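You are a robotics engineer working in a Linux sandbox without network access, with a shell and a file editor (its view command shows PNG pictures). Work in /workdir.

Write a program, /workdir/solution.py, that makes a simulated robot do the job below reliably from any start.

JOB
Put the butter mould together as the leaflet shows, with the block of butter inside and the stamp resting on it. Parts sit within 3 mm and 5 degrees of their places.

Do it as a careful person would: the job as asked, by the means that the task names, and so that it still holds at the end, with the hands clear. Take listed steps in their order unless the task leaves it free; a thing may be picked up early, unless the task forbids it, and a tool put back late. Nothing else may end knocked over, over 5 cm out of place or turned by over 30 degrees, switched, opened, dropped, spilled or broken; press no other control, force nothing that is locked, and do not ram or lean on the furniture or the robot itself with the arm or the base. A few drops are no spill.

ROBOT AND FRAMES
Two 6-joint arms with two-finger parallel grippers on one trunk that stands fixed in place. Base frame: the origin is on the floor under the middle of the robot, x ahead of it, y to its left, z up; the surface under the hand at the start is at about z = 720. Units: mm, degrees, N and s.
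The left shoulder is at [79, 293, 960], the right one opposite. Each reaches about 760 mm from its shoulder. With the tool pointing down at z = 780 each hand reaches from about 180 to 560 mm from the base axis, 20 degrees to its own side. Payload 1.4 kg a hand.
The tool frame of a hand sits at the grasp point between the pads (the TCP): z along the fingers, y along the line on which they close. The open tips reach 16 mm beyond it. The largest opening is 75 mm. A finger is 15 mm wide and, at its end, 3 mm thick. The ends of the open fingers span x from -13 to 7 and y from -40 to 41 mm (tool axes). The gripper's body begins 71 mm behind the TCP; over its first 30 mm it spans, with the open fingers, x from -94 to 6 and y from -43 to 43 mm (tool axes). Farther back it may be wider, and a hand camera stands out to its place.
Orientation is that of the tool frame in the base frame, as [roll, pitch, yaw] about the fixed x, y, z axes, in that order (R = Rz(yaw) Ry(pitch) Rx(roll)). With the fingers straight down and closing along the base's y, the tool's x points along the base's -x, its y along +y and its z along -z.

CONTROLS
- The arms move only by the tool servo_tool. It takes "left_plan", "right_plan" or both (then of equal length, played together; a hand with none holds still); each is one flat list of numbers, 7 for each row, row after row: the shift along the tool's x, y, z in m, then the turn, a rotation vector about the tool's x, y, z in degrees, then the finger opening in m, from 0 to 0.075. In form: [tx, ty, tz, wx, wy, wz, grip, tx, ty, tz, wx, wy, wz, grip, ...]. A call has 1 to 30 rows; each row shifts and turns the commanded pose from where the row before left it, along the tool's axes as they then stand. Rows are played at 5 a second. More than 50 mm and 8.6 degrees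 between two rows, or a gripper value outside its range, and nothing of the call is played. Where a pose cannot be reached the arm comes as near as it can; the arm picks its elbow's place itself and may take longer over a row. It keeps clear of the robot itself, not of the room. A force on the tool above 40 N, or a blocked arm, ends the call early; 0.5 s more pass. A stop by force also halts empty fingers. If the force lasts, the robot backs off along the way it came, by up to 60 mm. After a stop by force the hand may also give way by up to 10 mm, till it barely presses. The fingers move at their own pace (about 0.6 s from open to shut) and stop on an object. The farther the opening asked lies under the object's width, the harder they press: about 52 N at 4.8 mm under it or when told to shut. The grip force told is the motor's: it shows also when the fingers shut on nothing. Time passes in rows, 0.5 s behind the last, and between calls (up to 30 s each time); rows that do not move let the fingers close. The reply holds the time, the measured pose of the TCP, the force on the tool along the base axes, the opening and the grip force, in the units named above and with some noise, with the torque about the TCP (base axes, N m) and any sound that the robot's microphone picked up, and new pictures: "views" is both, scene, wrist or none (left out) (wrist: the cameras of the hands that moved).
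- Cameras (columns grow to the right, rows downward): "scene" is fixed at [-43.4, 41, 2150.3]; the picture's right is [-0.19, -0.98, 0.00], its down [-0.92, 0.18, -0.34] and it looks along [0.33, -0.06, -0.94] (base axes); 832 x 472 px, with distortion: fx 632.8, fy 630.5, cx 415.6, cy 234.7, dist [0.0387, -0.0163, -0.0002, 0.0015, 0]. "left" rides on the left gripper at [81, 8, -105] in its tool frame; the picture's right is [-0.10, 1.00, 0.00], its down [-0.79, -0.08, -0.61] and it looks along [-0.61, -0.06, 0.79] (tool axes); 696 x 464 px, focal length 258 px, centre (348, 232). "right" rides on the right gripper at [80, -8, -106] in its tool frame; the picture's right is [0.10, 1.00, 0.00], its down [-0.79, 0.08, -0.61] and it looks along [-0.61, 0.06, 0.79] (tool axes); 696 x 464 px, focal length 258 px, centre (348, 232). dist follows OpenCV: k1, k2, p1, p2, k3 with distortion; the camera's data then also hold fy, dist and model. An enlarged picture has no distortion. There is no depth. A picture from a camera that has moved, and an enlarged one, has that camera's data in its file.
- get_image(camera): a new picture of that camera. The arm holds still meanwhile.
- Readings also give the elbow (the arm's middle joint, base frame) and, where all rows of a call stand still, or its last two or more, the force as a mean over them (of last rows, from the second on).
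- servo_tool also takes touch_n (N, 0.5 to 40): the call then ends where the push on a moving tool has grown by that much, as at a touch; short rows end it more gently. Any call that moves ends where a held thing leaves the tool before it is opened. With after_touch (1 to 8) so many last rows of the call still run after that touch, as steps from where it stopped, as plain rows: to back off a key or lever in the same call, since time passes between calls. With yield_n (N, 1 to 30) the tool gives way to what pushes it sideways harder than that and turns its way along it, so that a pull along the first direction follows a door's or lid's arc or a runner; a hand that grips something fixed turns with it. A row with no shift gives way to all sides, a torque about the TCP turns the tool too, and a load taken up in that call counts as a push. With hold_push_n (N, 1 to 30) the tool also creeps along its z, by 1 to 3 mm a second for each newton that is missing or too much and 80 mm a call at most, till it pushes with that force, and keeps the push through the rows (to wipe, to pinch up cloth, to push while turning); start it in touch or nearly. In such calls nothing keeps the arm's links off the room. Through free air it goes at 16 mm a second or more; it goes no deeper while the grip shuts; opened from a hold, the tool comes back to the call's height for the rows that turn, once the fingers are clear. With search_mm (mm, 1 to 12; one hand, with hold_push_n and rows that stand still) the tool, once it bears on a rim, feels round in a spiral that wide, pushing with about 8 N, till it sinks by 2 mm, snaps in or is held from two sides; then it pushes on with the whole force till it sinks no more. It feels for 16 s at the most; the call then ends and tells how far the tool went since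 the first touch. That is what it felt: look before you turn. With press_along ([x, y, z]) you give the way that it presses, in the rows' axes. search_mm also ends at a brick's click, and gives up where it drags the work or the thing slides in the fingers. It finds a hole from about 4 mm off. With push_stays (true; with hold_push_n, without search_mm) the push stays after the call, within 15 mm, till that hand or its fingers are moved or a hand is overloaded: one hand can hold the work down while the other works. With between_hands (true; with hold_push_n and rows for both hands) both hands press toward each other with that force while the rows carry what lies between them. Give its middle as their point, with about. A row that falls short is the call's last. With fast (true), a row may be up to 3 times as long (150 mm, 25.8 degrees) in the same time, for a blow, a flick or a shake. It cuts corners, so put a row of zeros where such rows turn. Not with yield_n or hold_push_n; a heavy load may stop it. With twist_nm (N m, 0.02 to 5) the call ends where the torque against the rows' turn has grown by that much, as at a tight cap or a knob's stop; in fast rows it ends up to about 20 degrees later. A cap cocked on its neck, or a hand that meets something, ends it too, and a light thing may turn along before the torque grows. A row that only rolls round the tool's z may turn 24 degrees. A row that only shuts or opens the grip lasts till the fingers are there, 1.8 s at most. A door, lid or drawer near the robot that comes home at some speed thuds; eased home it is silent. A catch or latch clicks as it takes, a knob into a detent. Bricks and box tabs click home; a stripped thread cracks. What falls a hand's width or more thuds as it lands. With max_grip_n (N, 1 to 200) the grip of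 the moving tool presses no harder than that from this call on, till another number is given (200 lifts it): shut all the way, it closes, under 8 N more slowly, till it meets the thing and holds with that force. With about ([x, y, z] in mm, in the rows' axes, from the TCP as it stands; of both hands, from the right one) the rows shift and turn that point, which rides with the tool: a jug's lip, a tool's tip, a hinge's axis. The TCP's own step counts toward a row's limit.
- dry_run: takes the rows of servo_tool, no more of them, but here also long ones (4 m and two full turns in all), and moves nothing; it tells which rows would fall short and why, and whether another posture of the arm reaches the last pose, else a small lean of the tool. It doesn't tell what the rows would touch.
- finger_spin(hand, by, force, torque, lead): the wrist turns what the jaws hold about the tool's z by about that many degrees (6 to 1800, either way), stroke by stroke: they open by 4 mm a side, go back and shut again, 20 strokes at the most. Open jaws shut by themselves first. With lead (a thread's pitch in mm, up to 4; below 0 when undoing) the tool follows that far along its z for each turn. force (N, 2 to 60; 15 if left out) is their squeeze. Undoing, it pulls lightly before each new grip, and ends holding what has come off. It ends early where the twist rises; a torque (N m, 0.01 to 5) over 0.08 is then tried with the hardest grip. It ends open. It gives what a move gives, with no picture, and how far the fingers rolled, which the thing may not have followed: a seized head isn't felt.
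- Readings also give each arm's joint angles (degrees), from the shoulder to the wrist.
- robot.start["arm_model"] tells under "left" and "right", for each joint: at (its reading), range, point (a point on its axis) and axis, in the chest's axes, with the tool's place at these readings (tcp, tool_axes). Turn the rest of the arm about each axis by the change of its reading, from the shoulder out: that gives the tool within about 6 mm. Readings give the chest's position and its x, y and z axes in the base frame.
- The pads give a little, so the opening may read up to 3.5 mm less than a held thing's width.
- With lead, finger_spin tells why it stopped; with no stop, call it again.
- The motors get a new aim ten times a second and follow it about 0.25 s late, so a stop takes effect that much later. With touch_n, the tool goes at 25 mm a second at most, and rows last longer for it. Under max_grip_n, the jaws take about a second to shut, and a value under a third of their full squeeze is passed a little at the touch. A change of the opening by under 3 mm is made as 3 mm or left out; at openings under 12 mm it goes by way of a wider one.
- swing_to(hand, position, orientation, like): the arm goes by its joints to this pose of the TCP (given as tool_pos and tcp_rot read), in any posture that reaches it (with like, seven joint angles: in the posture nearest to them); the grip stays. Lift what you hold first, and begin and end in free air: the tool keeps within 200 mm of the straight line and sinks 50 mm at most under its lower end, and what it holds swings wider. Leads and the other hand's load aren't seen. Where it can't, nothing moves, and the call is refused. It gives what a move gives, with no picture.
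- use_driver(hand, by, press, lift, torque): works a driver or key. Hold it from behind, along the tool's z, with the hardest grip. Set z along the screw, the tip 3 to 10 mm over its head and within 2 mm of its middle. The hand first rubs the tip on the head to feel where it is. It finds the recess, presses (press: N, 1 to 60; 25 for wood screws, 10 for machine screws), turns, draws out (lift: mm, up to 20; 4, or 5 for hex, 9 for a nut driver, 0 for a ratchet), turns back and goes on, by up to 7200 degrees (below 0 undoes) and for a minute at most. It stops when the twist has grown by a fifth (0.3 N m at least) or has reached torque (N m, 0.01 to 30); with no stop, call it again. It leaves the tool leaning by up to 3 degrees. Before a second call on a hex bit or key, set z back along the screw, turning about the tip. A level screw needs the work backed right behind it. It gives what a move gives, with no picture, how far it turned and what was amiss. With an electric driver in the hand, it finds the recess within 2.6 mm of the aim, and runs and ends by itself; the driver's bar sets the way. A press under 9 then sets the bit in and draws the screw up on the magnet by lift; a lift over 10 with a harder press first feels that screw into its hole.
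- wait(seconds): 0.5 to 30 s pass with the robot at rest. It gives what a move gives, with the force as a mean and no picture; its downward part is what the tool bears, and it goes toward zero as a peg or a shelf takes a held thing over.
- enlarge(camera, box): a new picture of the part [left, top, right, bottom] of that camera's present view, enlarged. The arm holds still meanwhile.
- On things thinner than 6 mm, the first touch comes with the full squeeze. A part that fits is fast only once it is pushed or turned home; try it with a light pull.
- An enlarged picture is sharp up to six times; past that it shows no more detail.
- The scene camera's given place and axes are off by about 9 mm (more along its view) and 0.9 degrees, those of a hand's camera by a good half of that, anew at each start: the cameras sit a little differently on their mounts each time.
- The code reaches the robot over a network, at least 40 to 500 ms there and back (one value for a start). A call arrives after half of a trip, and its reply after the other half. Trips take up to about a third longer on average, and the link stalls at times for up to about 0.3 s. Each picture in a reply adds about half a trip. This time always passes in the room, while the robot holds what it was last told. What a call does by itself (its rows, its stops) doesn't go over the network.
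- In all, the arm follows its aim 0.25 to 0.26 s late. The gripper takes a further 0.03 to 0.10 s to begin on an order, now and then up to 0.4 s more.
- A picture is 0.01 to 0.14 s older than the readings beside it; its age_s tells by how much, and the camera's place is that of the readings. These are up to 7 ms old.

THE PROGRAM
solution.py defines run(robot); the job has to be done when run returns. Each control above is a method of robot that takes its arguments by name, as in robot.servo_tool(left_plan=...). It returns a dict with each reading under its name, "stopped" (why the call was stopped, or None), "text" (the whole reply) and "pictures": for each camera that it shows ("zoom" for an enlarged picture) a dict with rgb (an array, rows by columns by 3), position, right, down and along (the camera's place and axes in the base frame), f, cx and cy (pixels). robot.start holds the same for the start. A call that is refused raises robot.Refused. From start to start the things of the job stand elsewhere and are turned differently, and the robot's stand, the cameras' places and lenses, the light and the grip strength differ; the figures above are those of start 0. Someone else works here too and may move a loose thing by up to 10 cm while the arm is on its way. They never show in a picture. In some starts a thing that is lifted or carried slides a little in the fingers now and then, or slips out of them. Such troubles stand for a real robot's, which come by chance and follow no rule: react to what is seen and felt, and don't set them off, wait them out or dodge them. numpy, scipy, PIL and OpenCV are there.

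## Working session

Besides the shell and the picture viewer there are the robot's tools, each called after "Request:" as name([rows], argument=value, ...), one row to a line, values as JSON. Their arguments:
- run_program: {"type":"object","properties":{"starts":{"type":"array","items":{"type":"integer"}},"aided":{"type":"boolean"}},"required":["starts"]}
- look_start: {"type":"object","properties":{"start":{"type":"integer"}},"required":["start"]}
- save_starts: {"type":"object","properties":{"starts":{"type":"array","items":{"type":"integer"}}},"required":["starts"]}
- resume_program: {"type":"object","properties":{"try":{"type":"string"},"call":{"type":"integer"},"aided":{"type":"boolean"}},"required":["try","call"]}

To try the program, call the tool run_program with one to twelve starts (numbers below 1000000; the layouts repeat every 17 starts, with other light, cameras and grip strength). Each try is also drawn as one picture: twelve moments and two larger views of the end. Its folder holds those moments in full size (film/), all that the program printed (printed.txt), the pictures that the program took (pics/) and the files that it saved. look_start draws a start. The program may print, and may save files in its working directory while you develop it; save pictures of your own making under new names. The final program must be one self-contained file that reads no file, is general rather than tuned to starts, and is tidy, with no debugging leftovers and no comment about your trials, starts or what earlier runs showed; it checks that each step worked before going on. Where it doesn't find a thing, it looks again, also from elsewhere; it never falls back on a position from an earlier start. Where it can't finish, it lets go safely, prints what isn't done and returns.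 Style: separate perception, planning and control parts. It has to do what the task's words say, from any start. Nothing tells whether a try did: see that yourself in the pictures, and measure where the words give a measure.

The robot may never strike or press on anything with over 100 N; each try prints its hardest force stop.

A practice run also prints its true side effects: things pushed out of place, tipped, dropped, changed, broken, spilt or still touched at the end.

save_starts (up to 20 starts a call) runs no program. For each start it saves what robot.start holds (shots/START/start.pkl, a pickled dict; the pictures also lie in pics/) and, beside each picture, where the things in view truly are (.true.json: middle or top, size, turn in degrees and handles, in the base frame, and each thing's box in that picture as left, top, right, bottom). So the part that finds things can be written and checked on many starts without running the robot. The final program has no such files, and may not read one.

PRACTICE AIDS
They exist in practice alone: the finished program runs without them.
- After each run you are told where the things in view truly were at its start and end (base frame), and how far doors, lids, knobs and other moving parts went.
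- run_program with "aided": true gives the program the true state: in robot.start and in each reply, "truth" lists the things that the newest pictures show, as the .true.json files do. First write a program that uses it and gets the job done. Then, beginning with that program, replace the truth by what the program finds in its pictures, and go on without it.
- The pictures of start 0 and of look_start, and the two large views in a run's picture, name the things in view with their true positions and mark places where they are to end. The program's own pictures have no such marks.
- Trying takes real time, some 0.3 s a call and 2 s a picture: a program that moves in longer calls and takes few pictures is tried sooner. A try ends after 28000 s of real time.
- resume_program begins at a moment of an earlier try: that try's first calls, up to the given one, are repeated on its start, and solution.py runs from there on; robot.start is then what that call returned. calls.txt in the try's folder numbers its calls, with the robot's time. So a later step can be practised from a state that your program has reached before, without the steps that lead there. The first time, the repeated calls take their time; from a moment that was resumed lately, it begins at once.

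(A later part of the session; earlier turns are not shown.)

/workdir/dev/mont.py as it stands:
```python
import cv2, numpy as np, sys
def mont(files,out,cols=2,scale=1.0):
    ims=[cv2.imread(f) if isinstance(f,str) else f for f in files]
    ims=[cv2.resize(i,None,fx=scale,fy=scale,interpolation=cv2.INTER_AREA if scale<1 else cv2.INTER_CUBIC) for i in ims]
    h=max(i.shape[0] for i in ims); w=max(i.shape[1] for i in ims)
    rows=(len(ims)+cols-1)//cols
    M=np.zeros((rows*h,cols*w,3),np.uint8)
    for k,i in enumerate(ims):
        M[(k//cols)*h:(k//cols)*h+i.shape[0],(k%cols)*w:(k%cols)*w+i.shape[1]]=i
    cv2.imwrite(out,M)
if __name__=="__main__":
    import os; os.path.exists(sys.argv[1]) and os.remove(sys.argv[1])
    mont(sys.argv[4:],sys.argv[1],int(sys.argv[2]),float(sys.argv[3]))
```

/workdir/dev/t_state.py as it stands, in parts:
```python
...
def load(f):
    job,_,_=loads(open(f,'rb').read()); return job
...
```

Request:
run_program(starts=[200,201,202,203,204,205,206,207,208,209,210,211])

```text
start 200: the program ran to its end; ended at 856 s after 453 calls; force stops 1, the hardest at 42 N; side effects: none; picture: runs/048_start200/film.png
truly, at the start (base frame, mm): butter mould base middle [529.0, -204.0, 731.0], turned -48.0 degrees; grooved side board middle [761.0, -21.0, 763.0], turned -162.0 degrees; dark end board middle [549.0, 64.0, 758.0], turned -148.0 degrees; grooved side board middle [736.0, 55.0, 763.0], turned -162.0 degrees; dark end board middle [600.0, 96.0, 758.0], turned -148.0 degrees; mould hoop middle [352.0, -561.0, 728.0], turned -72.0 degrees; block of cold butter middle [297.0, -120.0, 743.0], turned 67.0 degrees; butter stamp middle [392.0, -395.0, 749.0], turned -153.0 degrees; butter slab middle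 [271.0, -273.0, 725.0], turned -130.0 degrees; short board rack middle [575.0, 80.0, 732.0], turned -58.0 degrees
truly, at the end (base frame, mm): butter mould base middle [432.0, -139.0, 731.0], turned -104.0 degrees; grooved side board middle [464.0, -147.0, 767.0], turned -104.0 degrees; dark end board middle [444.0, -88.0, 772.0], turned -104.0 degrees; grooved side board middle [400.0, -131.0, 767.0], turned 76.0 degrees; dark end board middle [419.0, -190.0, 772.0], turned -104.0 degrees; mould hoop middle [432.0, -139.0, 794.0], turned -104.0 degrees; block of cold butter middle [432.0, -138.0, 765.0], turned 76.0 degrees; butter stamp middle [432.0, -137.0, 817.0], turned -104.0 degrees; butter slab middle [271.0, -273.0, 725.0], turned -130.0 degrees
Planning anew: the fingers did not close on the hoop
Planning anew: the right arm was stopped: stopped in row 12 (right hand): the force on the tool passed its limit at 42 N (the readings are from after the stop); the commanded pose is now the measured one
The mould is put together.

start 201: the program ran to its end; ended at 1025 s after 572 calls; force stops 0; side effects: none; picture: runs/048_start201/film.png
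truly, at the start (base frame, mm): butter mould base middle [575.0, -62.0, 731.0], turned 54.0 degrees; grooved side board middle [592.0, 186.0, 763.0], turned -110.0 degrees; dark end board middle [395.0, 101.0, 758.0], turned -79.0 degrees; grooved side board middle [517.0, 214.0, 763.0], turned -110.0 degrees; dark end board middle [384.0, 160.0, 758.0], turned -79.0 degrees; mould hoop middle [594.0, -323.0, 728.0], turned 180.0 degrees; block of cold butter middle [392.0, -40.0, 743.0], turned 65.0 degrees; butter stamp middle [503.0, -532.0, 749.0], turned 71.0 degrees; short board rack middle [389.0, 131.0, 732.0], turned 11.0 degrees; butter slab middle [400.0, -303.0, 725.0], turned -91.0 degrees; long board rack middle [555.0, 200.0, 732.0], turned -110.0 degrees
truly, at the end (base frame, mm): butter mould base middle [530.0, -61.0, 731.0], turned 93.0 degrees; grooved side board middle [563.0, -59.0, 767.0], turned -87.0 degrees; dark end board middle [532.0, -113.0, 772.0], turned -87.0 degrees; grooved side board middle [496.0, -62.0, 767.0], turned 93.0 degrees; dark end board middle [528.0, -8.0, 772.0], turned -87.0 degrees; mould hoop middle [530.0, -61.0, 794.0], turned -87.0 degrees; block of cold butter middle [532.0, -60.0, 765.0], turned 93.0 degrees; butter stamp middle [528.0, -62.0, 817.0], turned 93.0 degrees; butter slab middle [400.0, -303.0, 725.0], turned -91.0 degrees; short board rack middle [389.0, 129.0, 732.0], turned 11.0 degrees; long board rack middle [551.0, 200.0, 732.0], turned -111.0 degrees
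The mould is put together.

start 202: the program ran to its end; ended at 698 s after 395 calls; force stops 0; side effects: none; picture: runs/048_start202/film.png
truly, at the start (base frame, mm): butter mould base middle [498.0, -53.0, 731.0], turned 150.0 degrees; grooved side board middle [554.0, 213.0, 763.0], turned -85.0 degrees; dark end board middle [392.0, 172.0, 758.0], turned -62.0 degrees; grooved side board middle [474.0, 207.0, 763.0], turned -85.0 degrees; dark end board middle [363.0, 225.0, 758.0], turned -62.0 degrees; mould hoop middle [614.0, -381.0, 728.0], turned -151.0 degrees; block of cold butter middle [439.0, -275.0, 750.0], turned 71.0 degrees; butter stamp middle [432.0, -431.0, 749.0], turned -18.0 degrees; butter slab middle [370.0, -298.0, 725.0], turned -86.0 degrees; short board rack middle [377.0, 198.0, 732.0], turned 28.0 degrees
truly, at the end (base frame, mm): butter mould base middle [497.0, -52.0, 731.0], turned 150.0 degrees; grooved side board middle [514.0, -23.0, 767.0], turned -30.0 degrees; dark end board middle [451.0, -26.0, 772.0], turned -30.0 degrees; grooved side board middle [480.0, -81.0, 767.0], turned 150.0 degrees; dark end board middle [542.0, -79.0, 772.0], turned -30.0 degrees; mould hoop middle [497.0, -53.0, 794.0], turned -30.0 degrees; block of cold butter middle [498.0, -53.0, 765.0], turned -31.0 degrees; butter stamp middle [496.0, -54.0, 817.0], turned -30.0 degrees; butter slab middle [370.0, -298.0, 725.0], turned -86.0 degrees; short board rack middle [377.0, 198.0, 732.0], turned 28.0 degrees; long board rack middle [511.0, 209.0, 732.0], turned -85.0 degrees
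Planning anew: the side board lies otherwise than thought
The mould is put together.

start 203: the program ran to its end; ended at 729 s after 380 calls; force stops 0; side effects: none; picture: runs/048_start203/film.png
truly, at the start (base frame, mm): butter mould base middle [493.0, -63.0, 731.0], turned -30.0 degrees; grooved side board middle [589.0, 154.0, 763.0], turned -111.0 degrees; dark end board middle [410.0, 160.0, 758.0], turned -74.0 degrees; grooved side board middle [514.0, 183.0, 763.0], turned -111.0 degrees; dark end board middle [394.0, 218.0, 758.0], turned -74.0 degrees; mould hoop middle [674.0, -479.0, 728.0], turned -130.0 degrees; block of cold butter middle [475.0, -350.0, 750.0], turned -94.0 degrees; butter stamp middle [346.0, -473.0, 749.0], turned 97.0 degrees; short board rack middle [402.0, 189.0, 732.0], turned 16.0 degrees; butter slab middle [407.0, -323.0, 725.0], turned -83.0 degrees; long board rack middle [551.0, 168.0, 732.0], turned -111.0 degrees
truly, at the end (base frame, mm): butter mould base middle [488.0, -61.0, 731.0], turned -30.0 degrees; grooved side board middle [470.0, -90.0, 767.0], turned 150.0 degrees; dark end board middle [532.0, -87.0, 772.0], turned -30.0 degrees; grooved side board middle [504.0, -32.0, 767.0], turned -30.0 degrees; dark end board middle [442.0, -35.0, 772.0], turned -30.0 degrees; mould hoop middle [487.0, -61.0, 794.0], turned -30.0 degrees; block of cold butter middle [487.0, -60.0, 765.0], turned -30.0 degrees; butter stamp middle [488.0, -60.0, 817.0], turned 150.0 degrees; butter slab middle [407.0, -323.0, 725.0], turned -83.0 degrees; short board rack middle [402.0, 188.0, 732.0], turned 16.0 degrees; long board rack middle [553.0, 168.0, 732.0], turned -111.0 degrees
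The mould is put together.

start 204: the program ran to its end; ended at 690 s after 422 calls; force stops 0; side effects: none; picture: runs/048_start204/film.png
truly, at the start (base frame, mm): butter mould base middle [416.0, -8.0, 731.0], turned -6.0 degrees; grooved side board middle [656.0, 288.0, 763.0], turned -67.0 degrees; dark end board middle [369.0, 131.0, 758.0], turned -116.0 degrees; grooved side board middle [582.0, 258.0, 763.0], turned -67.0 degrees; dark end board middle [395.0, 185.0, 758.0], turned -116.0 degrees; mould hoop middle [563.0, -204.0, 728.0], turned -105.0 degrees; block of cold butter middle [334.0, -241.0, 753.0], turned 93.0 degrees; butter stamp middle [504.0, -473.0, 749.0], turned 121.0 degrees; short board rack middle [382.0, 158.0, 732.0], turned -26.0 degrees; butter slab middle [358.0, -213.0, 725.0], turned -100.0 degrees; long board rack middle [619.0, 273.0, 732.0], turned -67.0 degrees
truly, at the end (base frame, mm): butter mould base middle [416.0, -7.0, 731.0], turned -7.0 degrees; grooved side board middle [419.0, 26.0, 767.0], turned -7.0 degrees; dark end board middle [363.0, -2.0, 772.0], turned 173.0 degrees; grooved side board middle [412.0, -41.0, 767.0], turned 173.0 degrees; dark end board middle [468.0, -12.0, 772.0], turned 173.0 degrees; mould hoop middle [415.0, -7.0, 794.0], turned -7.0 degrees; block of cold butter middle [415.0, -4.0, 765.0], turned -7.0 degrees; butter stamp middle [416.0, -7.0, 817.0], turned 174.0 degrees; butter slab middle [358.0, -213.0, 725.0], turned -100.0 degrees; short board rack middle [382.0, 158.0, 732.0], turned -26.0 degrees; long board rack middle [620.0, 273.0, 732.0], turned -67.0 degrees
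The mould is put together.

start 205: the program ran to its end; ended at 500 s after 325 calls; force stops 0; side effects: none; picture: runs/048_start205/film.png
truly, at the start (base frame, mm): butter mould base middle [340.0, 32.0, 731.0], turned -87.0 degrees; grooved side board middle [612.0, 238.0, 763.0], turned -113.0 degrees; dark end board middle [392.0, 238.0, 758.0], turned -106.0 degrees; grooved side board middle [539.0, 269.0, 763.0], turned -113.0 degrees; dark end board middle [409.0, 296.0, 758.0], turned -106.0 degrees; mould hoop middle [683.0, -251.0, 728.0], turned -101.0 degrees; block of cold butter middle [550.0, -99.0, 753.0], turned 169.0 degrees; butter stamp middle [563.0, -417.0, 749.0], turned -105.0 degrees; short board rack middle [400.0, 267.0, 732.0], turned -16.0 degrees; long board rack middle [576.0, 254.0, 732.0], turned -113.0 degrees; butter slab middle [505.0, -96.0, 725.0], turned -104.0 degrees
truly, at the end (base frame, mm): butter mould base middle [340.0, 33.0, 731.0], turned -87.0 degrees; grooved side board middle [373.0, 36.0, 767.0], turned -87.0 degrees; dark end board middle [343.0, -18.0, 772.0], turned -87.0 degrees; grooved side board middle [307.0, 32.0, 767.0], turned 93.0 degrees; dark end board middle [337.0, 86.0, 772.0], turned -87.0 degrees; mould hoop middle [340.0, 33.0, 794.0], turned -87.0 degrees; block of cold butter middle [340.0, 34.0, 765.0], turned -87.0 degrees; butter stamp middle [339.0, 34.0, 817.0], turned -87.0 degrees; short board rack middle [400.0, 267.0, 732.0], turned -16.0 degrees; long board rack middle [576.0, 254.0, 732.0], turned -114.0 degrees
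Planning anew: the side board lies otherwise than thought
The mould is put together.

start 206: the program ran to its end; ended at 890 s after 453 calls; force stops 0; side effects: none; picture: runs/048_start206/film.png
truly, at the start (base frame, mm): butter mould base middle [629.0, -29.0, 731.0], turned -108.0 degrees; grooved side board middle [780.0, 175.0, 763.0], turned -167.0 degrees; dark end board middle [510.0, 117.0, 758.0], turned -97.0 degrees; grooved side board middle [762.0, 253.0, 763.0], turned -167.0 degrees; dark end board middle [517.0, 177.0, 758.0], turned -97.0 degrees; mould hoop middle [400.0, -368.0, 728.0], turned 131.0 degrees; block of cold butter middle [364.0, -94.0, 751.0], turned -41.0 degrees; butter stamp middle [207.0, -198.0, 749.0], turned -137.0 degrees; butter slab middle [328.0, -35.0, 725.0], turned -122.0 degrees; short board rack middle [513.0, 147.0, 732.0], turned -7.0 degrees
truly, at the end (base frame, mm): butter mould base middle [628.0, -29.0, 731.0], turned -109.0 degrees; grooved side board middle [659.0, -40.0, 767.0], turned -109.0 degrees; dark end board middle [611.0, -80.0, 772.0], turned -109.0 degrees; grooved side board middle [596.0, -19.0, 767.0], turned 71.0 degrees; dark end board middle [644.0, 20.0, 772.0], turned -109.0 degrees; mould hoop middle [627.0, -30.0, 794.0], turned 71.0 degrees; block of cold butter middle [628.0, -30.0, 765.0], turned 71.0 degrees; butter stamp middle [628.0, -31.0, 817.0], turned 71.0 degrees; whey pail middle [494.0, -639.0, 790.0], turned -131.0 degrees; short board rack middle [514.0, 150.0, 732.0], turned -6.0 degrees
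The mould is put together.

start 207: the program ran to its end; ended at 607 s after 332 calls; force stops 0; side effects: none; picture: runs/048_start207/film.png
truly, at the start (base frame, mm): butter mould base middle [487.0, 50.0, 731.0], turned 173.0 degrees; grooved side board middle [614.0, 312.0, 763.0], turned -104.0 degrees; dark end board middle [384.0, 261.0, 758.0], turned -100.0 degrees; grooved side board middle [537.0, 331.0, 763.0], turned -104.0 degrees; dark end board middle [395.0, 320.0, 758.0], turned -100.0 degrees; mould hoop middle [621.0, -243.0, 728.0], turned 79.0 degrees; block of cold butter middle [367.0, -486.0, 743.0], turned -145.0 degrees; butter stamp middle [561.0, -468.0, 749.0], turned 97.0 degrees; short board rack middle [390.0, 291.0, 732.0], turned -10.0 degrees; butter slab middle [376.0, -220.0, 725.0], turned -88.0 degrees; long board rack middle [575.0, 321.0, 732.0], turned -104.0 degrees
truly, at the end (base frame, mm): butter mould base middle [490.0, 51.0, 731.0], turned 172.0 degrees; grooved side board middle [485.0, 17.0, 767.0], turned 172.0 degrees; dark end board middle [437.0, 57.0, 772.0], turned 172.0 degrees; grooved side board middle [494.0, 84.0, 767.0], turned -8.0 degrees; dark end board middle [540.0, 43.0, 772.0], turned 172.0 degrees; mould hoop middle [489.0, 51.0, 794.0], turned 172.0 degrees; block of cold butter middle [489.0, 51.0, 765.0], turned 173.0 degrees; butter stamp middle [487.0, 50.0, 817.0], turned 172.0 degrees; short board rack middle [391.0, 292.0, 732.0], turned -9.0 degrees; butter slab middle [376.0, -220.0, 725.0], turned -88.0 degrees; long board rack middle [580.0, 321.0, 732.0], turned -104.0 degrees
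The mould is put together.

start 208: the program ran to its end; ended at 821 s after 413 calls; force stops 0; side effects: none; picture: runs/048_start208/film.png
truly, at the start (base frame, mm): butter mould base middle [485.0, 19.0, 731.0], turned 172.0 degrees; grooved side board middle [609.0, 262.0, 763.0], turned -100.0 degrees; dark end board middle [397.0, 165.0, 758.0], turned -58.0 degrees; grooved side board middle [530.0, 275.0, 763.0], turned -100.0 degrees; dark end board middle [366.0, 216.0, 758.0], turned -58.0 degrees; mould hoop middle [553.0, -147.0, 728.0], turned -2.0 degrees; block of cold butter middle [488.0, -282.0, 743.0], turned 58.0 degrees; butter stamp middle [404.0, -434.0, 749.0], turned -43.0 degrees; short board rack middle [382.0, 190.0, 732.0], turned 32.0 degrees; butter slab middle [397.0, -194.0, 725.0], turned -89.0 degrees; long board rack middle [569.0, 269.0, 732.0], turned -100.0 degrees
truly, at the end (base frame, mm): butter mould base middle [483.0, 21.0, 731.0], turned 172.0 degrees; grooved side board middle [477.0, -12.0, 767.0], turned 172.0 degrees; dark end board middle [534.0, 12.0, 772.0], turned -9.0 degrees; grooved side board middle [487.0, 54.0, 767.0], turned -8.0 degrees; dark end board middle [430.0, 28.0, 772.0], turned 171.0 degrees; mould hoop middle [483.0, 20.0, 794.0], turned -8.0 degrees; block of cold butter middle [481.0, 21.0, 765.0], turned -8.0 degrees; butter stamp middle [481.0, 21.0, 817.0], turned -9.0 degrees; butter slab middle [397.0, -194.0, 725.0], turned -89.0 degrees; short board rack middle [382.0, 190.0, 732.0], turned 31.0 degrees; long board rack middle [575.0, 268.0, 732.0], turned -100.0 degrees
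Planning anew: the side board lies otherwise than thought
Planning anew: the end board is not where it was
The mould is put together.

start 209: the program ran to its end; ended at 579 s after 309 calls; force stops 0; side effects: none; picture: runs/048_start209/film.png
truly, at the start (base frame, mm): butter mould base middle [434.0, 125.0, 731.0], turned -170.0 degrees; grooved side board middle [540.0, 369.0, 763.0], turned -62.0 degrees; dark end board middle [358.0, 270.0, 758.0], turned -90.0 degrees; grooved side board middle [470.0, 331.0, 763.0], turned -62.0 degrees; dark end board middle [358.0, 330.0, 758.0], turned -90.0 degrees; mould hoop middle [562.0, -239.0, 728.0], turned 94.0 degrees; block of cold butter middle [492.0, -31.0, 743.0], turned -79.0 degrees; butter stamp middle [400.0, -344.0, 749.0], turned 103.0 degrees; short board rack middle [358.0, 300.0, 732.0], turned 0.0 degrees; butter slab middle [381.0, -191.0, 725.0], turned -85.0 degrees; long board rack middle [505.0, 350.0, 732.0], turned -62.0 degrees
truly, at the end (base frame, mm): butter mould base middle [432.0, 124.0, 731.0], turned -169.0 degrees; grooved side board middle [437.0, 91.0, 767.0], turned -169.0 degrees; dark end board middle [380.0, 114.0, 772.0], turned -170.0 degrees; grooved side board middle [425.0, 157.0, 767.0], turned 11.0 degrees; dark end board middle [482.0, 133.0, 772.0], turned -170.0 degrees; mould hoop middle [431.0, 124.0, 794.0], turned -169.0 degrees; block of cold butter middle [432.0, 125.0, 765.0], turned 10.0 degrees; butter stamp middle [431.0, 124.0, 817.0], turned -169.0 degrees; short board rack middle [358.0, 301.0, 732.0], turned 0.0 degrees; long board rack middle [504.0, 350.0, 732.0], turned -62.0 degrees; butter slab middle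 [381.0, -191.0, 725.0], turned -85.0 degrees
The mould is put together.

start 210: the program ran to its end; ended at 713 s after 398 calls; force stops 0; side effects: none; picture: runs/048_start210/film.png
truly, at the start (base frame, mm): butter mould base middle [443.0, 58.0, 731.0], turned 149.0 degrees; grooved side board middle [688.0, 313.0, 763.0], turned -77.0 degrees; dark end board middle [322.0, 254.0, 758.0], turned -93.0 degrees; grooved side board middle [610.0, 295.0, 763.0], turned -77.0 degrees; dark end board middle [325.0, 314.0, 758.0], turned -93.0 degrees; mould hoop middle [344.0, -379.0, 728.0], turned -69.0 degrees; block of cold butter middle [590.0, -128.0, 743.0], turned 140.0 degrees; butter stamp middle [550.0, -258.0, 749.0], turned 62.0 degrees; short board rack middle [323.0, 284.0, 732.0], turned -3.0 degrees; butter slab middle [349.0, -198.0, 725.0], turned -93.0 degrees; long board rack middle [649.0, 304.0, 732.0], turned -77.0 degrees
truly, at the end (base frame, mm): butter mould base middle [441.0, 58.0, 731.0], turned 149.0 degrees; grooved side board middle [458.0, 87.0, 767.0], turned -31.0 degrees; dark end board middle [485.0, 31.0, 772.0], turned -31.0 degrees; grooved side board middle [424.0, 30.0, 767.0], turned 149.0 degrees; dark end board middle [396.0, 85.0, 772.0], turned -31.0 degrees; mould hoop middle [440.0, 59.0, 794.0], turned -31.0 degrees; block of cold butter middle [441.0, 59.0, 765.0], turned 149.0 degrees; butter stamp middle [440.0, 59.0, 817.0], turned -31.0 degrees; short board rack middle [323.0, 284.0, 732.0], turned -3.0 degrees; butter slab middle [349.0, -198.0, 725.0], turned -93.0 degrees; long board rack middle [640.0, 305.0, 732.0], turned -76.0 degrees
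Planning anew: the side board lies otherwise than thought
The mould is put together.

start 211: the program ran to its end; ended at 726 s after 416 calls; force stops 0; side effects: none; picture: runs/048_start211/film.png
truly, at the start (base frame, mm): butter mould base middle [468.0, 63.0, 731.0], turned -171.0 degrees; grooved side board middle [651.0, 295.0, 763.0], turned -89.0 degrees; dark end board middle [477.0, 329.0, 758.0], turned -79.0 degrees; grooved side board middle [571.0, 294.0, 763.0], turned -89.0 degrees; dark end board middle [466.0, 388.0, 758.0], turned -79.0 degrees; mould hoop middle [585.0, -289.0, 728.0], turned 155.0 degrees; block of cold butter middle [531.0, -152.0, 743.0], turned -11.0 degrees; butter stamp middle [366.0, -318.0, 749.0], turned -63.0 degrees; short board rack middle [471.0, 358.0, 732.0], turned 11.0 degrees; butter slab middle [381.0, -160.0, 725.0], turned -89.0 degrees; long board rack middle [611.0, 294.0, 732.0], turned -89.0 degrees
truly, at the end (base frame, mm): butter mould base middle [448.0, 23.0, 731.0], turned -172.0 degrees; grooved side board middle [452.0, -10.0, 767.0], turned -172.0 degrees; dark end board middle [500.0, 30.0, 772.0], turned -172.0 degrees; grooved side board middle [444.0, 56.0, 767.0], turned 8.0 degrees; dark end board middle [396.0, 15.0, 772.0], turned -172.0 degrees; mould hoop middle [448.0, 23.0, 794.0], turned -172.0 degrees; block of cold butter middle [450.0, 23.0, 765.0], turned 8.0 degrees; butter stamp middle [448.0, 24.0, 817.0], turned 8.0 degrees; short board rack middle [471.0, 358.0, 732.0], turned 11.0 degrees; butter slab middle [381.0, -160.0, 725.0], turned -89.0 degrees; long board rack middle [609.0, 290.0, 732.0], turned -90.0 degrees
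Planning anew: the side board lies otherwise than thought
Planning anew: the hoop left the fingers
The mould is put together.
```

```bash
cd /workdir; grep -n -E "PLAN hoop|MISHAP|STOP" runs/048_start200/log.txt | cut -c1-200; awk '/PLAN hoop/{f=1} /PLAN butter/{f=0} f' runs/048_start200/log.txt | cut -c1-200 | head -70
```

```text
252:[276 554s] === PLAN hoop right cost 3.2 [-73.1   3.   23.   -0.   -0.  -90. ] SEAT [0. 0.]
260:[292 582s] MISHAP the fingers did not close on the hoop in take
271:[300 591s] === PLAN hoop right cost 4.9 [-73.1  -3.   23.    0.    0.   90. ] SEAT [0. 0.]
274:[315 631s] STOP servo_tool stopped in row 12 (right hand): the force on the tool passed its limit at 42 N (the readings are from after the stop); the commanded pose is now the measured one []
275:[315 631s] MISHAP the right arm was stopped: stopped in row 12 (right hand): the force on the tool passed its limit at 42 N (the readings are from after the stop); the commanded pose is now the me
282:[321 644s] === PLAN hoop right cost 5.1 [-73.1   4.9  21.6 -15.7 -15.7 -89. ] SEAT [0. 0.]
[276 554s] === PLAN hoop right cost 3.2 [-73.1   3.   23.   -0.   -0.  -90. ] SEAT [0. 0.]
[281 570s]    look 124 r H=0.93 
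[283 572s]    look 125 r H=0.08 
[284 572s]    look 126 r H=0.36 
[285 572s]    look 127 l H=0.64 
[288 578s]    look 128 r H=0.14 
[289 578s]    look 129 r H=0.13 
[290 578s]    look 130 l H=0.55 
[292 582s] MISHAP the fingers did not close on the hoop in take
[292 582s]  > rise
[292 582s]  > rise
[297 591s]    look 131 s B=0.77 LR=0.89 S=0.84 S=0.83 SR=0.93 E=0.99 E=1.00 H=- Lf=0.99 Bu=1.00 St=0.87 Sl=1.00 
[297 591s]    look 132 l B=0.82 LR=0.93 S=0.96 S=0.96 SR=0.90 E=0.95 E=0.89 H=0.61 Lf=0.78 Bu=0.94 St=0.99 Sl=0.96 
[297 591s]    look 133 r B=0.92 LR=0.92 S=0.98 S=0.98 SR=0.95 E=0.95 E=1.00 H=0.23 Lf=0.97 Bu=1.00 St=1.00 Sl=1.00 
[300 591s]    look 134 s H=0.94 
[300 591s]    look 135 l H=1.00 
[300 591s]    look 136 r H=0.98 
[300 591s]  find hoop True [ 366.5 -644.   719.8] 107 tilt 0 
[300 591s]  survey 139 lost []
[300 591s] === PLAN hoop right cost 4.9 [-73.1  -3.   23.    0.    0.   90. ] SEAT [0. 0.]
[303 605s]    look 140 r H=0.97 
[305 608s]    look 141 r H=0.97 
[315 631s] STOP servo_tool stopped in row 12 (right hand): the force on the tool passed its limit at 42 N (the readings are from after the stop); the commanded pose is now the measured one []
[315 631s] MISHAP the right arm was stopped: stopped in row 12 (right hand): the force on the tool passed its limit at 42 N (the readings are from after the stop); the commanded pose is now the measur
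[315 631s]  > rise
[315 631s]  > rise
[321 644s]    look 142 s B=0.78 LR=0.89 S=0.84 S=0.78 SR=0.93 E=0.97 E=1.00 H=1.00 Lf=0.99 Bu=0.69 St=0.87 Sl=0.99 
[321 644s]    look 143 l B=0.84 LR=0.94 S=0.94 S=0.96 SR=0.91 E=0.94 E=0.84 H=0.94 Lf=0.78 Bu=0.96 St=0.98 Sl=0.96 
[321 644s]    look 144 r B=0.92 LR=0.97 S=0.99 S=1.00 SR=0.98 E=0.97 E=0.99 H=1.00 Lf=1.00 Bu=1.00 St=1.00 Sl=0.93 
[321 644s]  survey 147 lost []
[321 644s] === PLAN hoop right cost 5.1 [-73.1   4.9  21.6 -15.7 -15.7 -89. ] SEAT [0. 0.]
[324 652s]    look 148 r H=0.90 
[326 654s]    look 149 r H=0.84 
[329 659s]    look 150 r H=0.91 
[335 671s]    look 151 r H=0.86 
[339 676s]    look 152 r H=0.90 
[339 676s]  taken, width 11.4 N 50.7 in hand [-0.1 -1.5  2.3 -0.2  0.5  0.3]
[339 676s]  > deliver
[341 683s]    look 153 l B=0.79 S=0.99 S=0.99 E=0.99 E=0.99 H=1.00 
[342 683s]    look 154 r B=0.96 S=0.91 S=0.96 E=0.89 E=0.88 H=0.94 
[342 683s]   REL [-0.3 -2.  42.4  0.1  0.7  0.7] base [ 429.4 -138.9] -104.1
[342 683s]  > _land
[344 688s]    look 155 l B=0.81 S=0.99 S=0.99 E=0.92 E=1.00 H=0.98 
[345 688s]    look 156 r B=0.87 S=0.96 S=0.98 E=0.90 E=0.94 H=0.93 
[345 688s]   REL [-4.6  2.7 30.9 -5.  -1.5 -0.4] base [ 429.5 -138.9] -104.1
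[351 699s]    look 157 l B=0.81 S=0.97 S=0.99 E=- E=0.97 H=0.95 
[352 699s]    look 158 r B=0.93 S=0.98 S=0.99 E=1.00 E=0.95 H=0.90 
[352 699s]   REL [-3.   3.8 16.4 -4.7 -2.   0.3] base [ 429.5 -139. ] -104.1
[352 699s]  > _feel_along
[354 706s]    look 159 l B=0.80 S=0.99 S=0.99 E=0.97 E=0.97 H=1.00 
[355 706s]    look 160 r B=0.86 S=0.95 S=0.98 E=0.98 E=1.00 H=0.85 
[355 706s]   REL [ 0.3  0.3 -0.2  0.   0.  -0.1] base [ 429.7 -139.2] -104.1
[355 706s]  > push_home True
[355 706s]  > _centre
[355 706s]  > push_home True
[355 706s]  > let_go
[358 714s]  > _check_seated
[359 714s]    look 161 l B=0.78 S=0.98 S=0.99 E=0.97 E=0.97 H=1.00 
[360 714s]    look 162 r B=0.86 S=0.90 S=0.99 E=0.91 E=0.82 H=0.93 
[360 714s]   REL [ 0.   0.6 -0.1 -0.  -0.1 -0. ] base [ 429.7 -139.4] -104.1
[360 714s]  SEATED hoop
```

```bash
cd /workdir && for d in runs/048_*; do echo == $d; awk '/PLAN butter/{f=1} /PLAN stamp/{f=0} f' $d/log.txt | grep -E "PLAN|REL|taken|> (let_go|_centre|_check)" | sed -e 's/base.*//' -e 's/^\[[^]]*\] *//' | tr '\n' ' ' | tr -s ' '; echo; done
```

```text
== runs/048_start200
=== PLAN butter right cost 0.8 [ 3. -0. 51. 0. 0. 180.] SEAT [0. 0.] taken, width 47.0 N 7.6 in hand [ 0.1 -0.1 0. -0.1 1.1 -0.1] REL [-3.1 -0.2 85. -0.6 -0.3 -0.2] REL [-0.7 -0.8 66.5 -0.1 -0. -0.1] REL [-0. 0. 58.6 -0.1 0.5 0. ] REL [ 2. -1.6 50.3 -0.3 -0. -0.4] REL [ 0.9 0.9 38.2 0. -0.2 -0.4] REL [-0.6 0.6 25.4 0.1 0.4 -0.3] > _centre > let_go > _check_seated REL [-0.8 0.1 -0.1 -0. 0. -0.2] 
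== runs/048_start201
=== PLAN butter right cost 5.8 [ 4.9 -0. 49.6 31.3 -0. 177.3] SEAT [0. 0.] taken, width 46.9 N 8.0 in hand [-2.9 -0.2 1.8 -0.1 1.2 0. ] REL [ 0.6 -6.9 83.4 -1.2 -0.2 0.4] REL [-1. 0.1 66.9 -0.4 0.2 -0.1] REL [ 0.1 0.1 56.4 0. 0.2 -0.1] REL [ 0.1 0.4 50.8 0.4 -0. -0.2] REL [ 0. -1.3 40.3 0. 0.2 0.2] REL [-1.1 1.7 38.3 0.7 0.3 0.2] REL [-0.6 -1.9 31.8 -0.2 -0. 0.1] > _centre REL [-0.4 1.4 39. 0.4 0.2 -0. ] REL [-0.3 0.8 44.7 0.3 0.1 -0. ] REL [-0.6 2. 41.9 0.6 0.3 0.1] REL [-0.8 -1.6 39.9 -0.1 0.1 0.1] REL [ 0.2 -0.8 39.8 0.1 0.2 -0. ] REL [ 1.4 -4.7 84.1 -0.1 0.4 0.1] REL [ 0.7 2.9 73.6 0.6 0.2 -0. ] REL [ 2.3 -2. 57.9 -0.3 0.1 -0. ] REL [-1.7 -0. 60. 0.2 0.2 0. ] REL [-1.6 -0.3 59.2 0.4 0.3 0.3] REL [-0.8 1.3 53.5 0.5 0.2 0.6] REL [-1.1 1.8 43. 0.5 0. 0.4] REL [-1.2 1.8 33.4 0.5 0.1 0.4] > _centre REL [ 1.3 1. 35.6 0.8 0.1 -0.2] REL [ 0.4 1.7 37.8 0.4 0.1 0. ] REL [ 0.6 1.6 44.4 1.1 0.1 -0.1] REL [-0.1 1.5 36.9 0.3 0.1 0.1] > let_go > _check_seated REL [-1. 2.2 -0.3 -0.1 0.1 -0.1] 
== runs/048_start202
=== PLAN butter right cost 3.5 [ 4. -0. 50.4 15.7 -0. 179.3] SEAT [0. 0.] taken, width 47.6 N 5.6 in hand [-2.9 0. 0.9 0. 3.7 0. ] REL [ 4.1 5. 87.1 0.1 -3.9 -0.1] REL [ 1.6 0.9 67.6 0.4 -0.4 0.1] REL [-0.5 -0.7 57.3 0.1 0.2 -0.1] REL [ 0.7 1.4 48.8 0.1 0.2 0.1] REL [ 1.9 1.3 37.9 0.4 0. 0.5] REL [ 2.6 3.1 30.6 0.8 -0.3 0.4] > _centre REL [-1.4 -0.5 34.1 -0.2 0.2 -0.1] REL [-0.2 2.4 32.3 0.2 -0.1 -0.1] REL [-2.4 2.2 26.8 0.4 0.6 -0.3] > let_go > _check_seated REL [-0. 2.1 -0.2 0.1 -0. -0.2] 
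== runs/048_start203
=== PLAN butter right cost 3.7 [ 4. -0. 50.4 15.7 -0. 179.3] SEAT [0. 0.] taken, width 47.0 N 8.4 in hand [ 0.8 0. 1. 0. -0.5 -0.1] REL [ 1.7 5.1 83.1 1.7 0.3 -0.4] REL [ 1.9 0.4 69.5 0.4 -0.4 0. ] REL [ 2.1 0.1 55.2 0.1 -5.6 -0.1] REL [ 0.4 1. 58.7 -0.1 -0.2 -0.3] REL [-0.3 0.4 52.3 -0.2 -0.1 -0.1] REL [-0.3 0.1 41. -0.2 0.1 0.1] REL [-0.2 0.6 32. 0.2 -0. 0.1] > _centre > let_go > _check_seated REL [-0.3 0.3 0. -0. 0. 0. ] 
== runs/048_start204
=== PLAN butter right cost 1.7 [ 3. -0. 51. 0. 0. 180.] SEAT [0. 0.] taken, width 47.1 N 7.2 in hand [-0.8 0. 1.3 0. 0.8 -0.1] REL [-1. 4.7 82.2 1. -0.8 -0.4] REL [ 0.5 1.2 71.6 0.4 -0.4 0.3] REL [-0.9 -0.2 54.5 -0.3 0.6 0.1] REL [-0.8 -0.2 55.6 -0.2 0.7 0. ] REL [ 0.5 1.4 44.2 0.3 0.4 -0.1] REL [ 0. 0.6 31.3 0.5 0.3 -0.1] > _centre > let_go > _check_seated REL [ 0. 0.2 0. -0. 0. 0. ] 
== runs/048_start205
=== PLAN butter right cost 3.8 [ 4.9 -0. 49.6 31.3 -0. 177.3] SEAT [0. 0.] taken, width 47.1 N 7.8 in hand [ 1.4 -0. 1.8 -0. -0.7 0. ] REL [ 9.2 1.7 89.4 -0.2 -1.5 -0.7] REL [ 0.2 -0.5 72.3 0.1 0.3 -0.1] REL [ 0.5 -0.6 56.5 0. -0.1 -0.1] REL [ 0.5 -0.4 50.6 -0.1 0.1 0. ] REL [ 0.4 -0.5 38.2 -0.2 0.3 0.2] REL [-0.6 -0.2 31.5 -0.4 -0.5 -0. ] > _centre > let_go > _check_seated REL [-0.1 -0.3 -0.2 -0. 0. -0.1] 
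== runs/048_start206
=== PLAN butter right cost 7.7 [ -6.7 0. 45.4 0. -60. 0. ] SEAT [0. 0.] taken, width 47.1 N 7.4 in hand [ 0.2 0. 0.8 -0. 1. 0. ] REL [-9.3 0.8 79.6 0.5 1.3 -0.6] REL [-3.6 -1.7 70.4 0.6 -0.8 0.2] REL [-0.7 1.5 58. 0.2 1.3 0.1] REL [ 2.8 2.5 56.9 0.5 0.3 0.3] REL [ 0.6 0.3 57.8 0.1 -0.5 -0.1] REL [-0.9 0.7 49.6 0.2 0.1 -0.2] REL [-1.8 1.9 33.1 0.8 0.5 -0.2] > _centre REL [-0.3 0. 30.4 0.1 0.2 0.3] > let_go > _check_seated REL [-0.5 -0.5 -0. 0. -0. -0.3] 
== runs/048_start207
=== PLAN butter right cost 7.7 [ 6.7 -0. 45.4 90. -0. 155.9] SEAT [0. 0.] taken, width 47.2 N 7.9 in hand [ 1.6 0.2 0.8 0.1 -1.6 0.2] REL [11.2 1.8 78.5 1.8 -1.3 1. ] REL [-0.3 0.8 70.8 0.2 -0.1 -0. ] REL [-0.7 0.9 55.7 -0.3 0.8 -0.1] REL [-0.2 1.5 48.7 0.1 0.2 -0.2] REL [-0.5 -0.1 36.2 0.1 -0. 0. ] > _centre > let_go > _check_seated REL [ 0.3 -0.4 -0.2 0. -0. 0.1] 
== runs/048_start208
=== PLAN butter right cost 3.8 [ -4.9 0. 49.6 0. -20. 0. ] SEAT [0. 0.] taken, width 47.1 N 7.8 in hand [ 0.9 0.1 1. 0. -0.6 -0.1] REL [-0.4 -0.6 84.9 -0.7 0.9 0.2] REL [-1.5 -1.9 67.2 -0.6 0.8 -0.5] REL [ 0.1 -0.8 60.3 0.1 0.1 -0.4] REL [-0.2 -0.7 52.3 -0.1 -0. -0.4] REL [-0.7 -1.4 38.2 -0.2 0. -0.5] REL [-0.6 -0.8 28.9 -0. -0.1 -0.5] > _centre > let_go > _check_seated REL [-0.1 -0.9 -0. 0.1 0. -0. ] 
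== runs/048_start209
=== PLAN butter left cost 4.1 [ 4.9 -0. 49.6 31.3 -0. 177.3] SEAT [0. 0.] taken, width 47.0 N 6.9 in hand [-6. -0.1 7.2 -0.2 0.9 -0. ] REL [ 7. 2.6 90.6 -0.3 -1.4 -0.1] REL [ 1.1 -0.9 71.2 -0.2 0.1 0.1] REL [ 0.2 0. 57.3 0. 0.2 0.1] REL [-0.4 -0.4 51.1 -0.1 0.3 0.1] REL [ 0. -0.5 39.3 -0. 0.3 -0.1] > _centre > let_go > _check_seated REL [-0.4 -0.5 0.1 0. 0. -0.1] 
== runs/048_start210
=== PLAN butter right cost 4.8 [ 0.4 0. 51.7 0. 30. 0. ] SEAT [0. 0.] taken, width 46.8 N 8.3 in hand [-2.5 -0. 3. -0. 1.5 -0. ] REL [ 3.1 4.8 79.8 1. -0.9 -0.4] REL [ 0.4 0.5 70.5 -0.4 0.2 0.1] REL [ 1.1 -1.1 60.4 -0.7 -1. 0.2] REL [-1. -0.2 60.7 -0.6 0.1 -0.2] REL [-1.2 0.2 51. -0.2 1.2 -0.2] REL [ 1. -0.1 39.4 0.1 1.3 0.3] REL [-0.7 0.2 32. 0.2 0.9 0.2] > _centre > let_go > _check_seated REL [-0.2 -0.5 -0. 0. -0. -0.2] 
== runs/048_start211
=== PLAN butter right cost 3.8 [ -4.9 0. 49.6 0. -20. 0. ] SEAT [0. 0.] taken, width 47.0 N 7.4 in hand [ 3.2 0.2 3.6 0.1 -0.9 0.1] REL [-7.9 -3.8 81.2 -0.6 1.8 0. ] REL [ 0.6 0.2 72.2 -0. 0.1 -0.3] REL [-0.3 0.2 54.3 -0.1 0.2 -0.4] REL [-1.1 -0.6 51. -0.2 0.3 -0. ] REL [-2. -1.3 35.8 -0.3 0.5 -0.1] > _centre REL [-0.2 0.2 35.4 0.2 -0.1 -0.1] > let_go > _check_seated REL [ 0.6 -0.1 0. 0. -0. -0.1] 
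```

```bash
cd /workdir && awk '/PLAN butter/{f=1} f' runs/048_start204/log.txt | cut -c1-160 | tail -62
```

```text
[348 560s]  > _feel_along
[350 565s]    look 149 l B=0.71 S=0.98 S=0.94 E=0.95 E=0.99 H=0.99 Bu=- St=1.00 
[351 565s]    look 150 r B=0.92 S=0.76 S=0.89 E=0.77 E=0.86 H=0.84 Bu=- St=1.00 
[351 565s]   REL [ 2.5 -2.   1.8  0.2  0.2  0.5] base [413.3  -7.5] 173.5
[351 565s]  > push_home True
[351 565s]  > _centre
[359 580s]    look 151 l B=0.70 S=0.98 S=0.96 E=0.95 E=0.97 H=0.97 Bu=- St=1.00 
[360 580s]    look 152 r B=1.00 S=0.97 S=0.89 E=0.86 E=1.00 H=0.91 Bu=- St=0.78 
[360 580s]   REL [-1.1  1.3  0.1 -1.  -0.3 -0.3] base [413.3  -7.5] 173.4
[362 584s]    look 153 l B=0.73 S=0.98 S=0.94 E=0.95 E=0.90 H=0.96 Bu=- St=1.00 
[363 584s]    look 154 r B=1.00 S=0.97 S=0.92 E=0.87 E=0.95 H=0.92 Bu=- St=0.81 
[363 584s]   REL [-1.9  1.7  1.5 -0.2 -0.1 -0.5] base [413.3  -7.4] 173.4
[373 603s]    look 155 l B=0.69 S=0.96 S=0.97 E=0.97 E=0.92 H=0.97 Bu=- St=1.00 
[374 603s]    look 156 r B=1.00 S=0.89 S=0.88 E=0.90 E=0.72 H=0.89 Bu=- St=0.89 
[374 603s]   REL [ 0.6 -0.7  2.5 -1.7 -0.   0.1] base [413.2  -7.4] 173.4
[374 603s]  > _feel_along
[376 605s]    look 157 l B=0.73 S=0.97 S=0.94 E=0.81 E=0.99 H=0.98 Bu=- St=1.00 
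[377 605s]    look 158 r B=0.96 S=0.85 S=0.92 E=0.82 E=0.74 H=0.92 Bu=- St=0.92 
[377 605s]   REL [ 0.6 -0.7  1.8 -1.1  1.2  0.3] base [413.3  -7.3] 173.4
[377 605s]  > _feel_along
[380 618s]    look 159 l B=0.73 S=1.00 S=0.93 E=0.95 E=0.96 H=0.98 Bu=- St=0.95 
[381 618s]    look 160 r B=0.98 S=0.98 S=0.91 E=0.76 E=0.65 H=0.85 Bu=- St=0.93 
[381 618s]   REL [ 0.9 -3.   4.5 -1.3 -0.9 -0.2] base [413.3  -7.2] 173.4
[381 618s]  > _feel_along
[384 630s]    look 161 l B=0.71 S=0.98 S=0.90 E=0.95 E=0.96 H=0.96 Bu=- St=0.97 
[385 630s]    look 162 r B=1.00 S=0.83 S=0.93 E=0.75 E=0.86 H=0.81 Bu=- St=0.75 
[385 630s]   REL [ 0.6 -2.6  3.9  0.   0.7  0.3] base [413.2  -6.9] 173.4
[385 630s]  > push_home False
[387 633s]    look 163 l B=0.73 S=1.00 S=0.91 E=0.95 E=0.95 H=0.92 Bu=1.00 St=0.57 
[388 633s]    look 164 r B=0.96 S=0.86 S=0.93 E=0.97 E=- H=0.93 Bu=- St=0.88 
[388 633s]   REL [-3.3 -0.9 34.7  0.7 -0.9 -0.2] base [413.5  -6.9] 173.3
[388 633s]  > _land
[394 647s]    look 165 l B=0.72 S=1.00 S=0.88 E=0.97 E=0.95 H=0.95 Bu=- St=0.68 
[395 647s]    look 166 r B=0.98 S=0.94 S=0.91 E=0.89 E=- H=0.96 Bu=- St=0.90 
[395 647s]   REL [-1.1 -3.3 29.7 -5.4  2.8  0.3] base [413.6  -7.2] 173.4
[401 657s]    look 167 l B=0.73 S=0.99 S=0.90 E=0.97 E=- H=0.90 Bu=- St=0.73 
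[402 657s]    look 168 r B=0.99 S=0.96 S=0.84 E=0.90 E=- H=0.97 Bu=- St=0.75 
[402 657s]   REL [-2.7 -2.5 15.8 -4.   4.   0.2] base [413.6  -7.1] 173.4
[402 657s]  > _feel_along
[404 664s]    look 169 l B=0.71 S=0.95 S=0.94 E=0.89 E=0.91 H=0.98 Bu=- St=1.00 
[405 664s]    look 170 r B=1.00 S=0.97 S=0.90 E=0.91 E=0.77 H=0.84 Bu=- St=0.58 
[405 664s]   REL [-1.6  2.1  2.  -0.3 -0.1  0. ] base [413.6  -7.2] 173.4
[405 664s]  > push_home True
[405 664s]  > _centre
[411 675s]    look 171 l B=0.73 S=0.97 S=0.94 E=0.89 E=0.93 H=0.97 Bu=- St=1.00 
[412 675s]    look 172 r B=1.00 S=0.95 S=0.91 E=0.91 E=0.86 H=0.83 Bu=- St=0.76 
[412 675s]   REL [-1.1  0.2  2.  -0.5  0.4  0.1] base [413.6  -7.1] 173.5
[412 675s]  > push_home True
[412 675s]  > let_go
[415 682s]  > _check_seated
[416 682s]    look 173 l B=0.72 S=0.98 S=0.95 E=0.84 E=0.92 H=0.95 Bu=- St=1.00 
[417 682s]    look 174 r B=0.98 S=0.97 S=0.94 E=0.96 E=0.80 H=0.81 Bu=- St=0.81 
[417 682s]   REL [-1.2  0.2  0.8 -0.6  0.4  0.2] base [413.6  -7. ] 173.5
[417 682s]  SEATED stamp
[417 682s] === PLAN None
[419 688s]    look 175 l B=0.72 S=0.98 S=0.98 E=0.98 E=0.96 H=0.96 Bu=- St=1.00 
[420 688s]    look 176 s B=0.76 S=0.97 S=0.96 E=1.00 E=0.86 H=0.90 Bu=- St=0.84 
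[421 688s]    look 177 l B=0.70 S=0.99 S=0.94 E=0.84 E=0.93 H=0.83 Bu=- St=1.00 
[422 688s]    look 178 r B=0.86 S=0.95 S=0.97 E=0.93 E=0.97 H=0.98 Bu=- St=0.98 
[422 688s]  > rise
[422 688s]  > rise
[422 688s] END real 1612 s cpu 55 s
```

```bash
cd /workdir && python3 dev/mont.py /tmp/m.png 3 0.8 runs/048_start200/ov_125.jpg runs/048_start200/ov_127.jpg runs/048_start200/ov_137.jpg runs/048_start200/ov_139.jpg runs/048_start200/ov_140.jpg runs/048_start200/ov_141.jpg; ls runs/048_start200/film
```

```text
00_0s.png
01_27s.png
02_69s.png
03_132s.png
04_170s.png
05_222s.png
06_281s.png
07_348s.png
08_436s.png
09_591s.png
10_720s.png
11_856s.png
```

View /tmp/m.png

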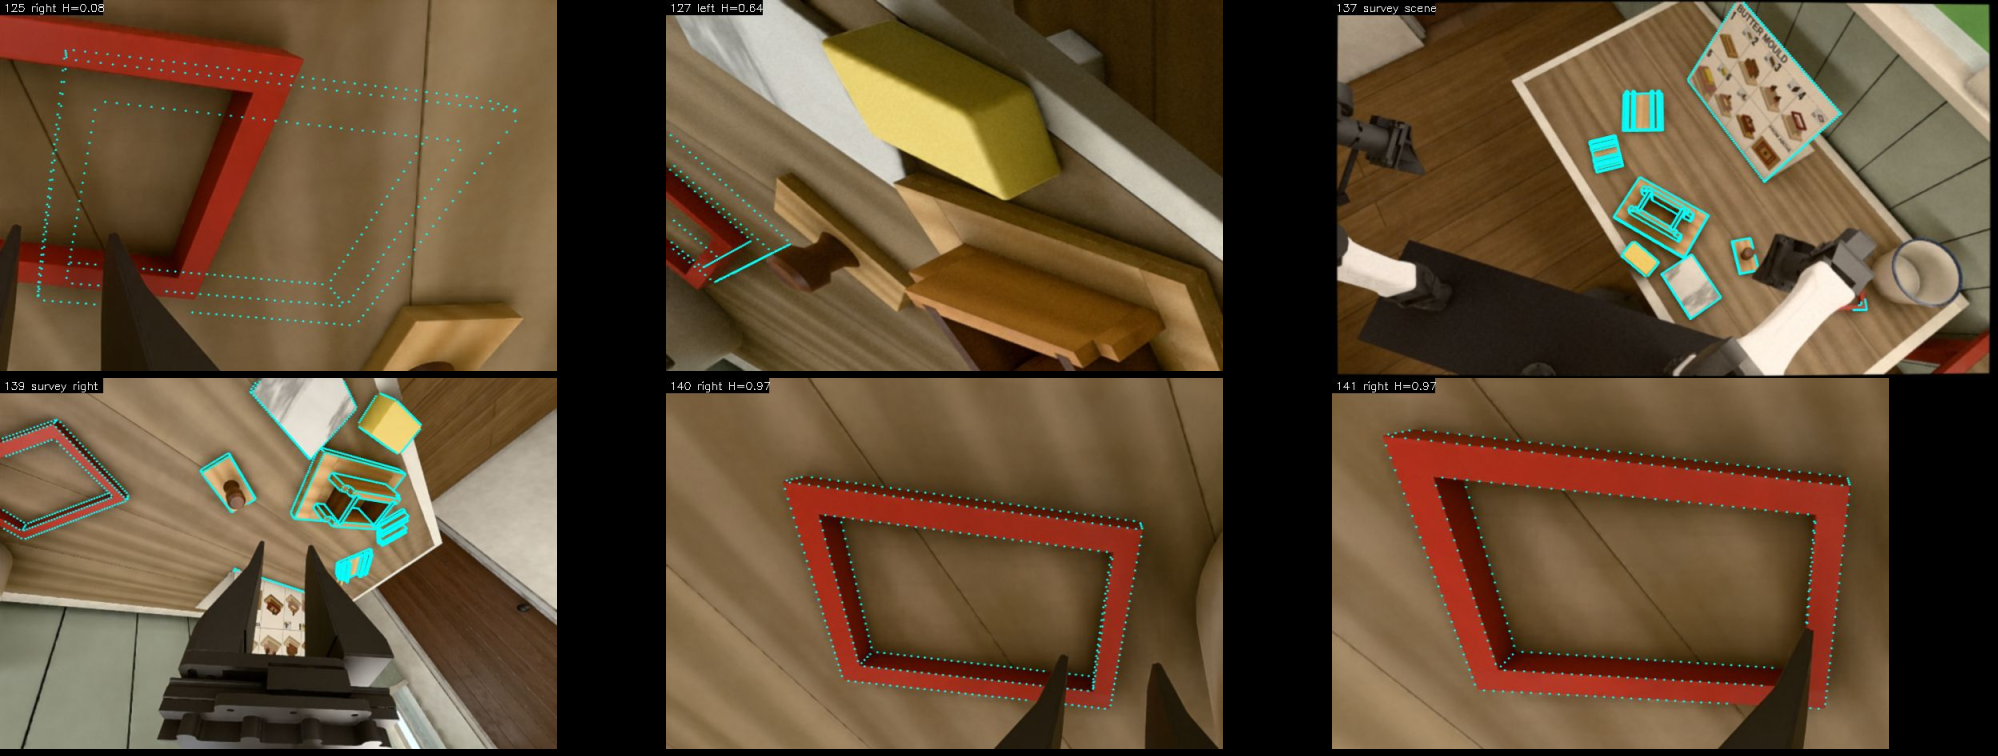

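```bash
cd /workdir && grep -n -B4 "SEATED butter" runs/048_start204/log.txt | cut -c1-150; ls shots | tr '\n' ' '; python3 - <<'E'
import json,glob,collections
names=collections.Counter()
for s in range(17):
    T={}
    for f in glob.glob(f'/workdir/shots/{s}/pics/*.true.json'):
        d=json.load(open(f))
        for t in (d if isinstance(d,list) else d.get('things',d)):
            T[t['name']]=t
    names.update(T.keys())
    p=T.get('whey pail'); h=T.get('mould hoop'); st=T.get('butter stamp')
    print(s,p and {k:p[k] for k in p if k!='name'},h and h['centre'],st and st['centre'])
print(names)
E
```

```text
272-[317 515s]  > _check_seated
273-[318 515s]    look 137 l B=0.69 S=0.98 S=0.97 E=0.91 E=0.94 H=0.93 Bu=1.00 
274-[319 515s]    look 138 r B=1.00 S=0.93 S=0.95 E=0.49 E=0.58 H=0.96 Bu=0.79 
275-[319 515s]   REL [ 0.   0.2  0.  -0.   0.   0. ] base [413.5  -7.6] 173.5
276:[319 515s]  SEATED butter
0 1 10 11 12 13 14 15 16 2 3 4 5 6 7 8 9 0 None [563.0, -204.0, 728.0] [504.0, -473.0, 749.0]
1 None [683.0, -251.0, 728.0] [563.0, -417.0, 749.0]
2 None [400.0, -368.0, 728.0] [207.0, -198.0, 749.0]
3 None [621.0, -243.0, 728.0] [561.0, -468.0, 749.0]
4 None [553.0, -147.0, 728.0] [404.0, -434.0, 749.0]
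5 None [562.0, -239.0, 728.0] [400.0, -344.0, 749.0]
6 None [344.0, -379.0, 728.0] [550.0, -258.0, 749.0]
7 None [585.0, -289.0, 728.0] [366.0, -318.0, 749.0]
8 None [586.0, -418.0, 728.0] [350.0, -525.0, 749.0]
9 None [548.0, -475.0, 728.0] [364.0, -500.0, 749.0]
10 None [490.0, -351.0, 728.0] [300.0, -522.0, 749.0]
11 None [605.0, -445.0, 728.0] [475.0, -516.0, 749.0]
12 None [502.0, -475.0, 728.0] [286.0, -512.0, 749.0]
13 None [352.0, -561.0, 728.0] [392.0, -395.0, 749.0]
14 None [594.0, -323.0, 728.0] [503.0, -532.0, 749.0]
15 None [614.0, -381.0, 728.0] [432.0, -431.0, 749.0]
16 None [674.0, -479.0, 728.0] [346.0, -473.0, 749.0]
Counter({'butter mould base': 17, 'grooved side board': 17, 'dark end board': 17, 'mould hoop': 17, 'block of cold butter': 17, 'butter stamp': 17, 'short board rack': 17, 'butter slab': 17, 'long board rack': 13, 'butter mould leaflet': 2})
```

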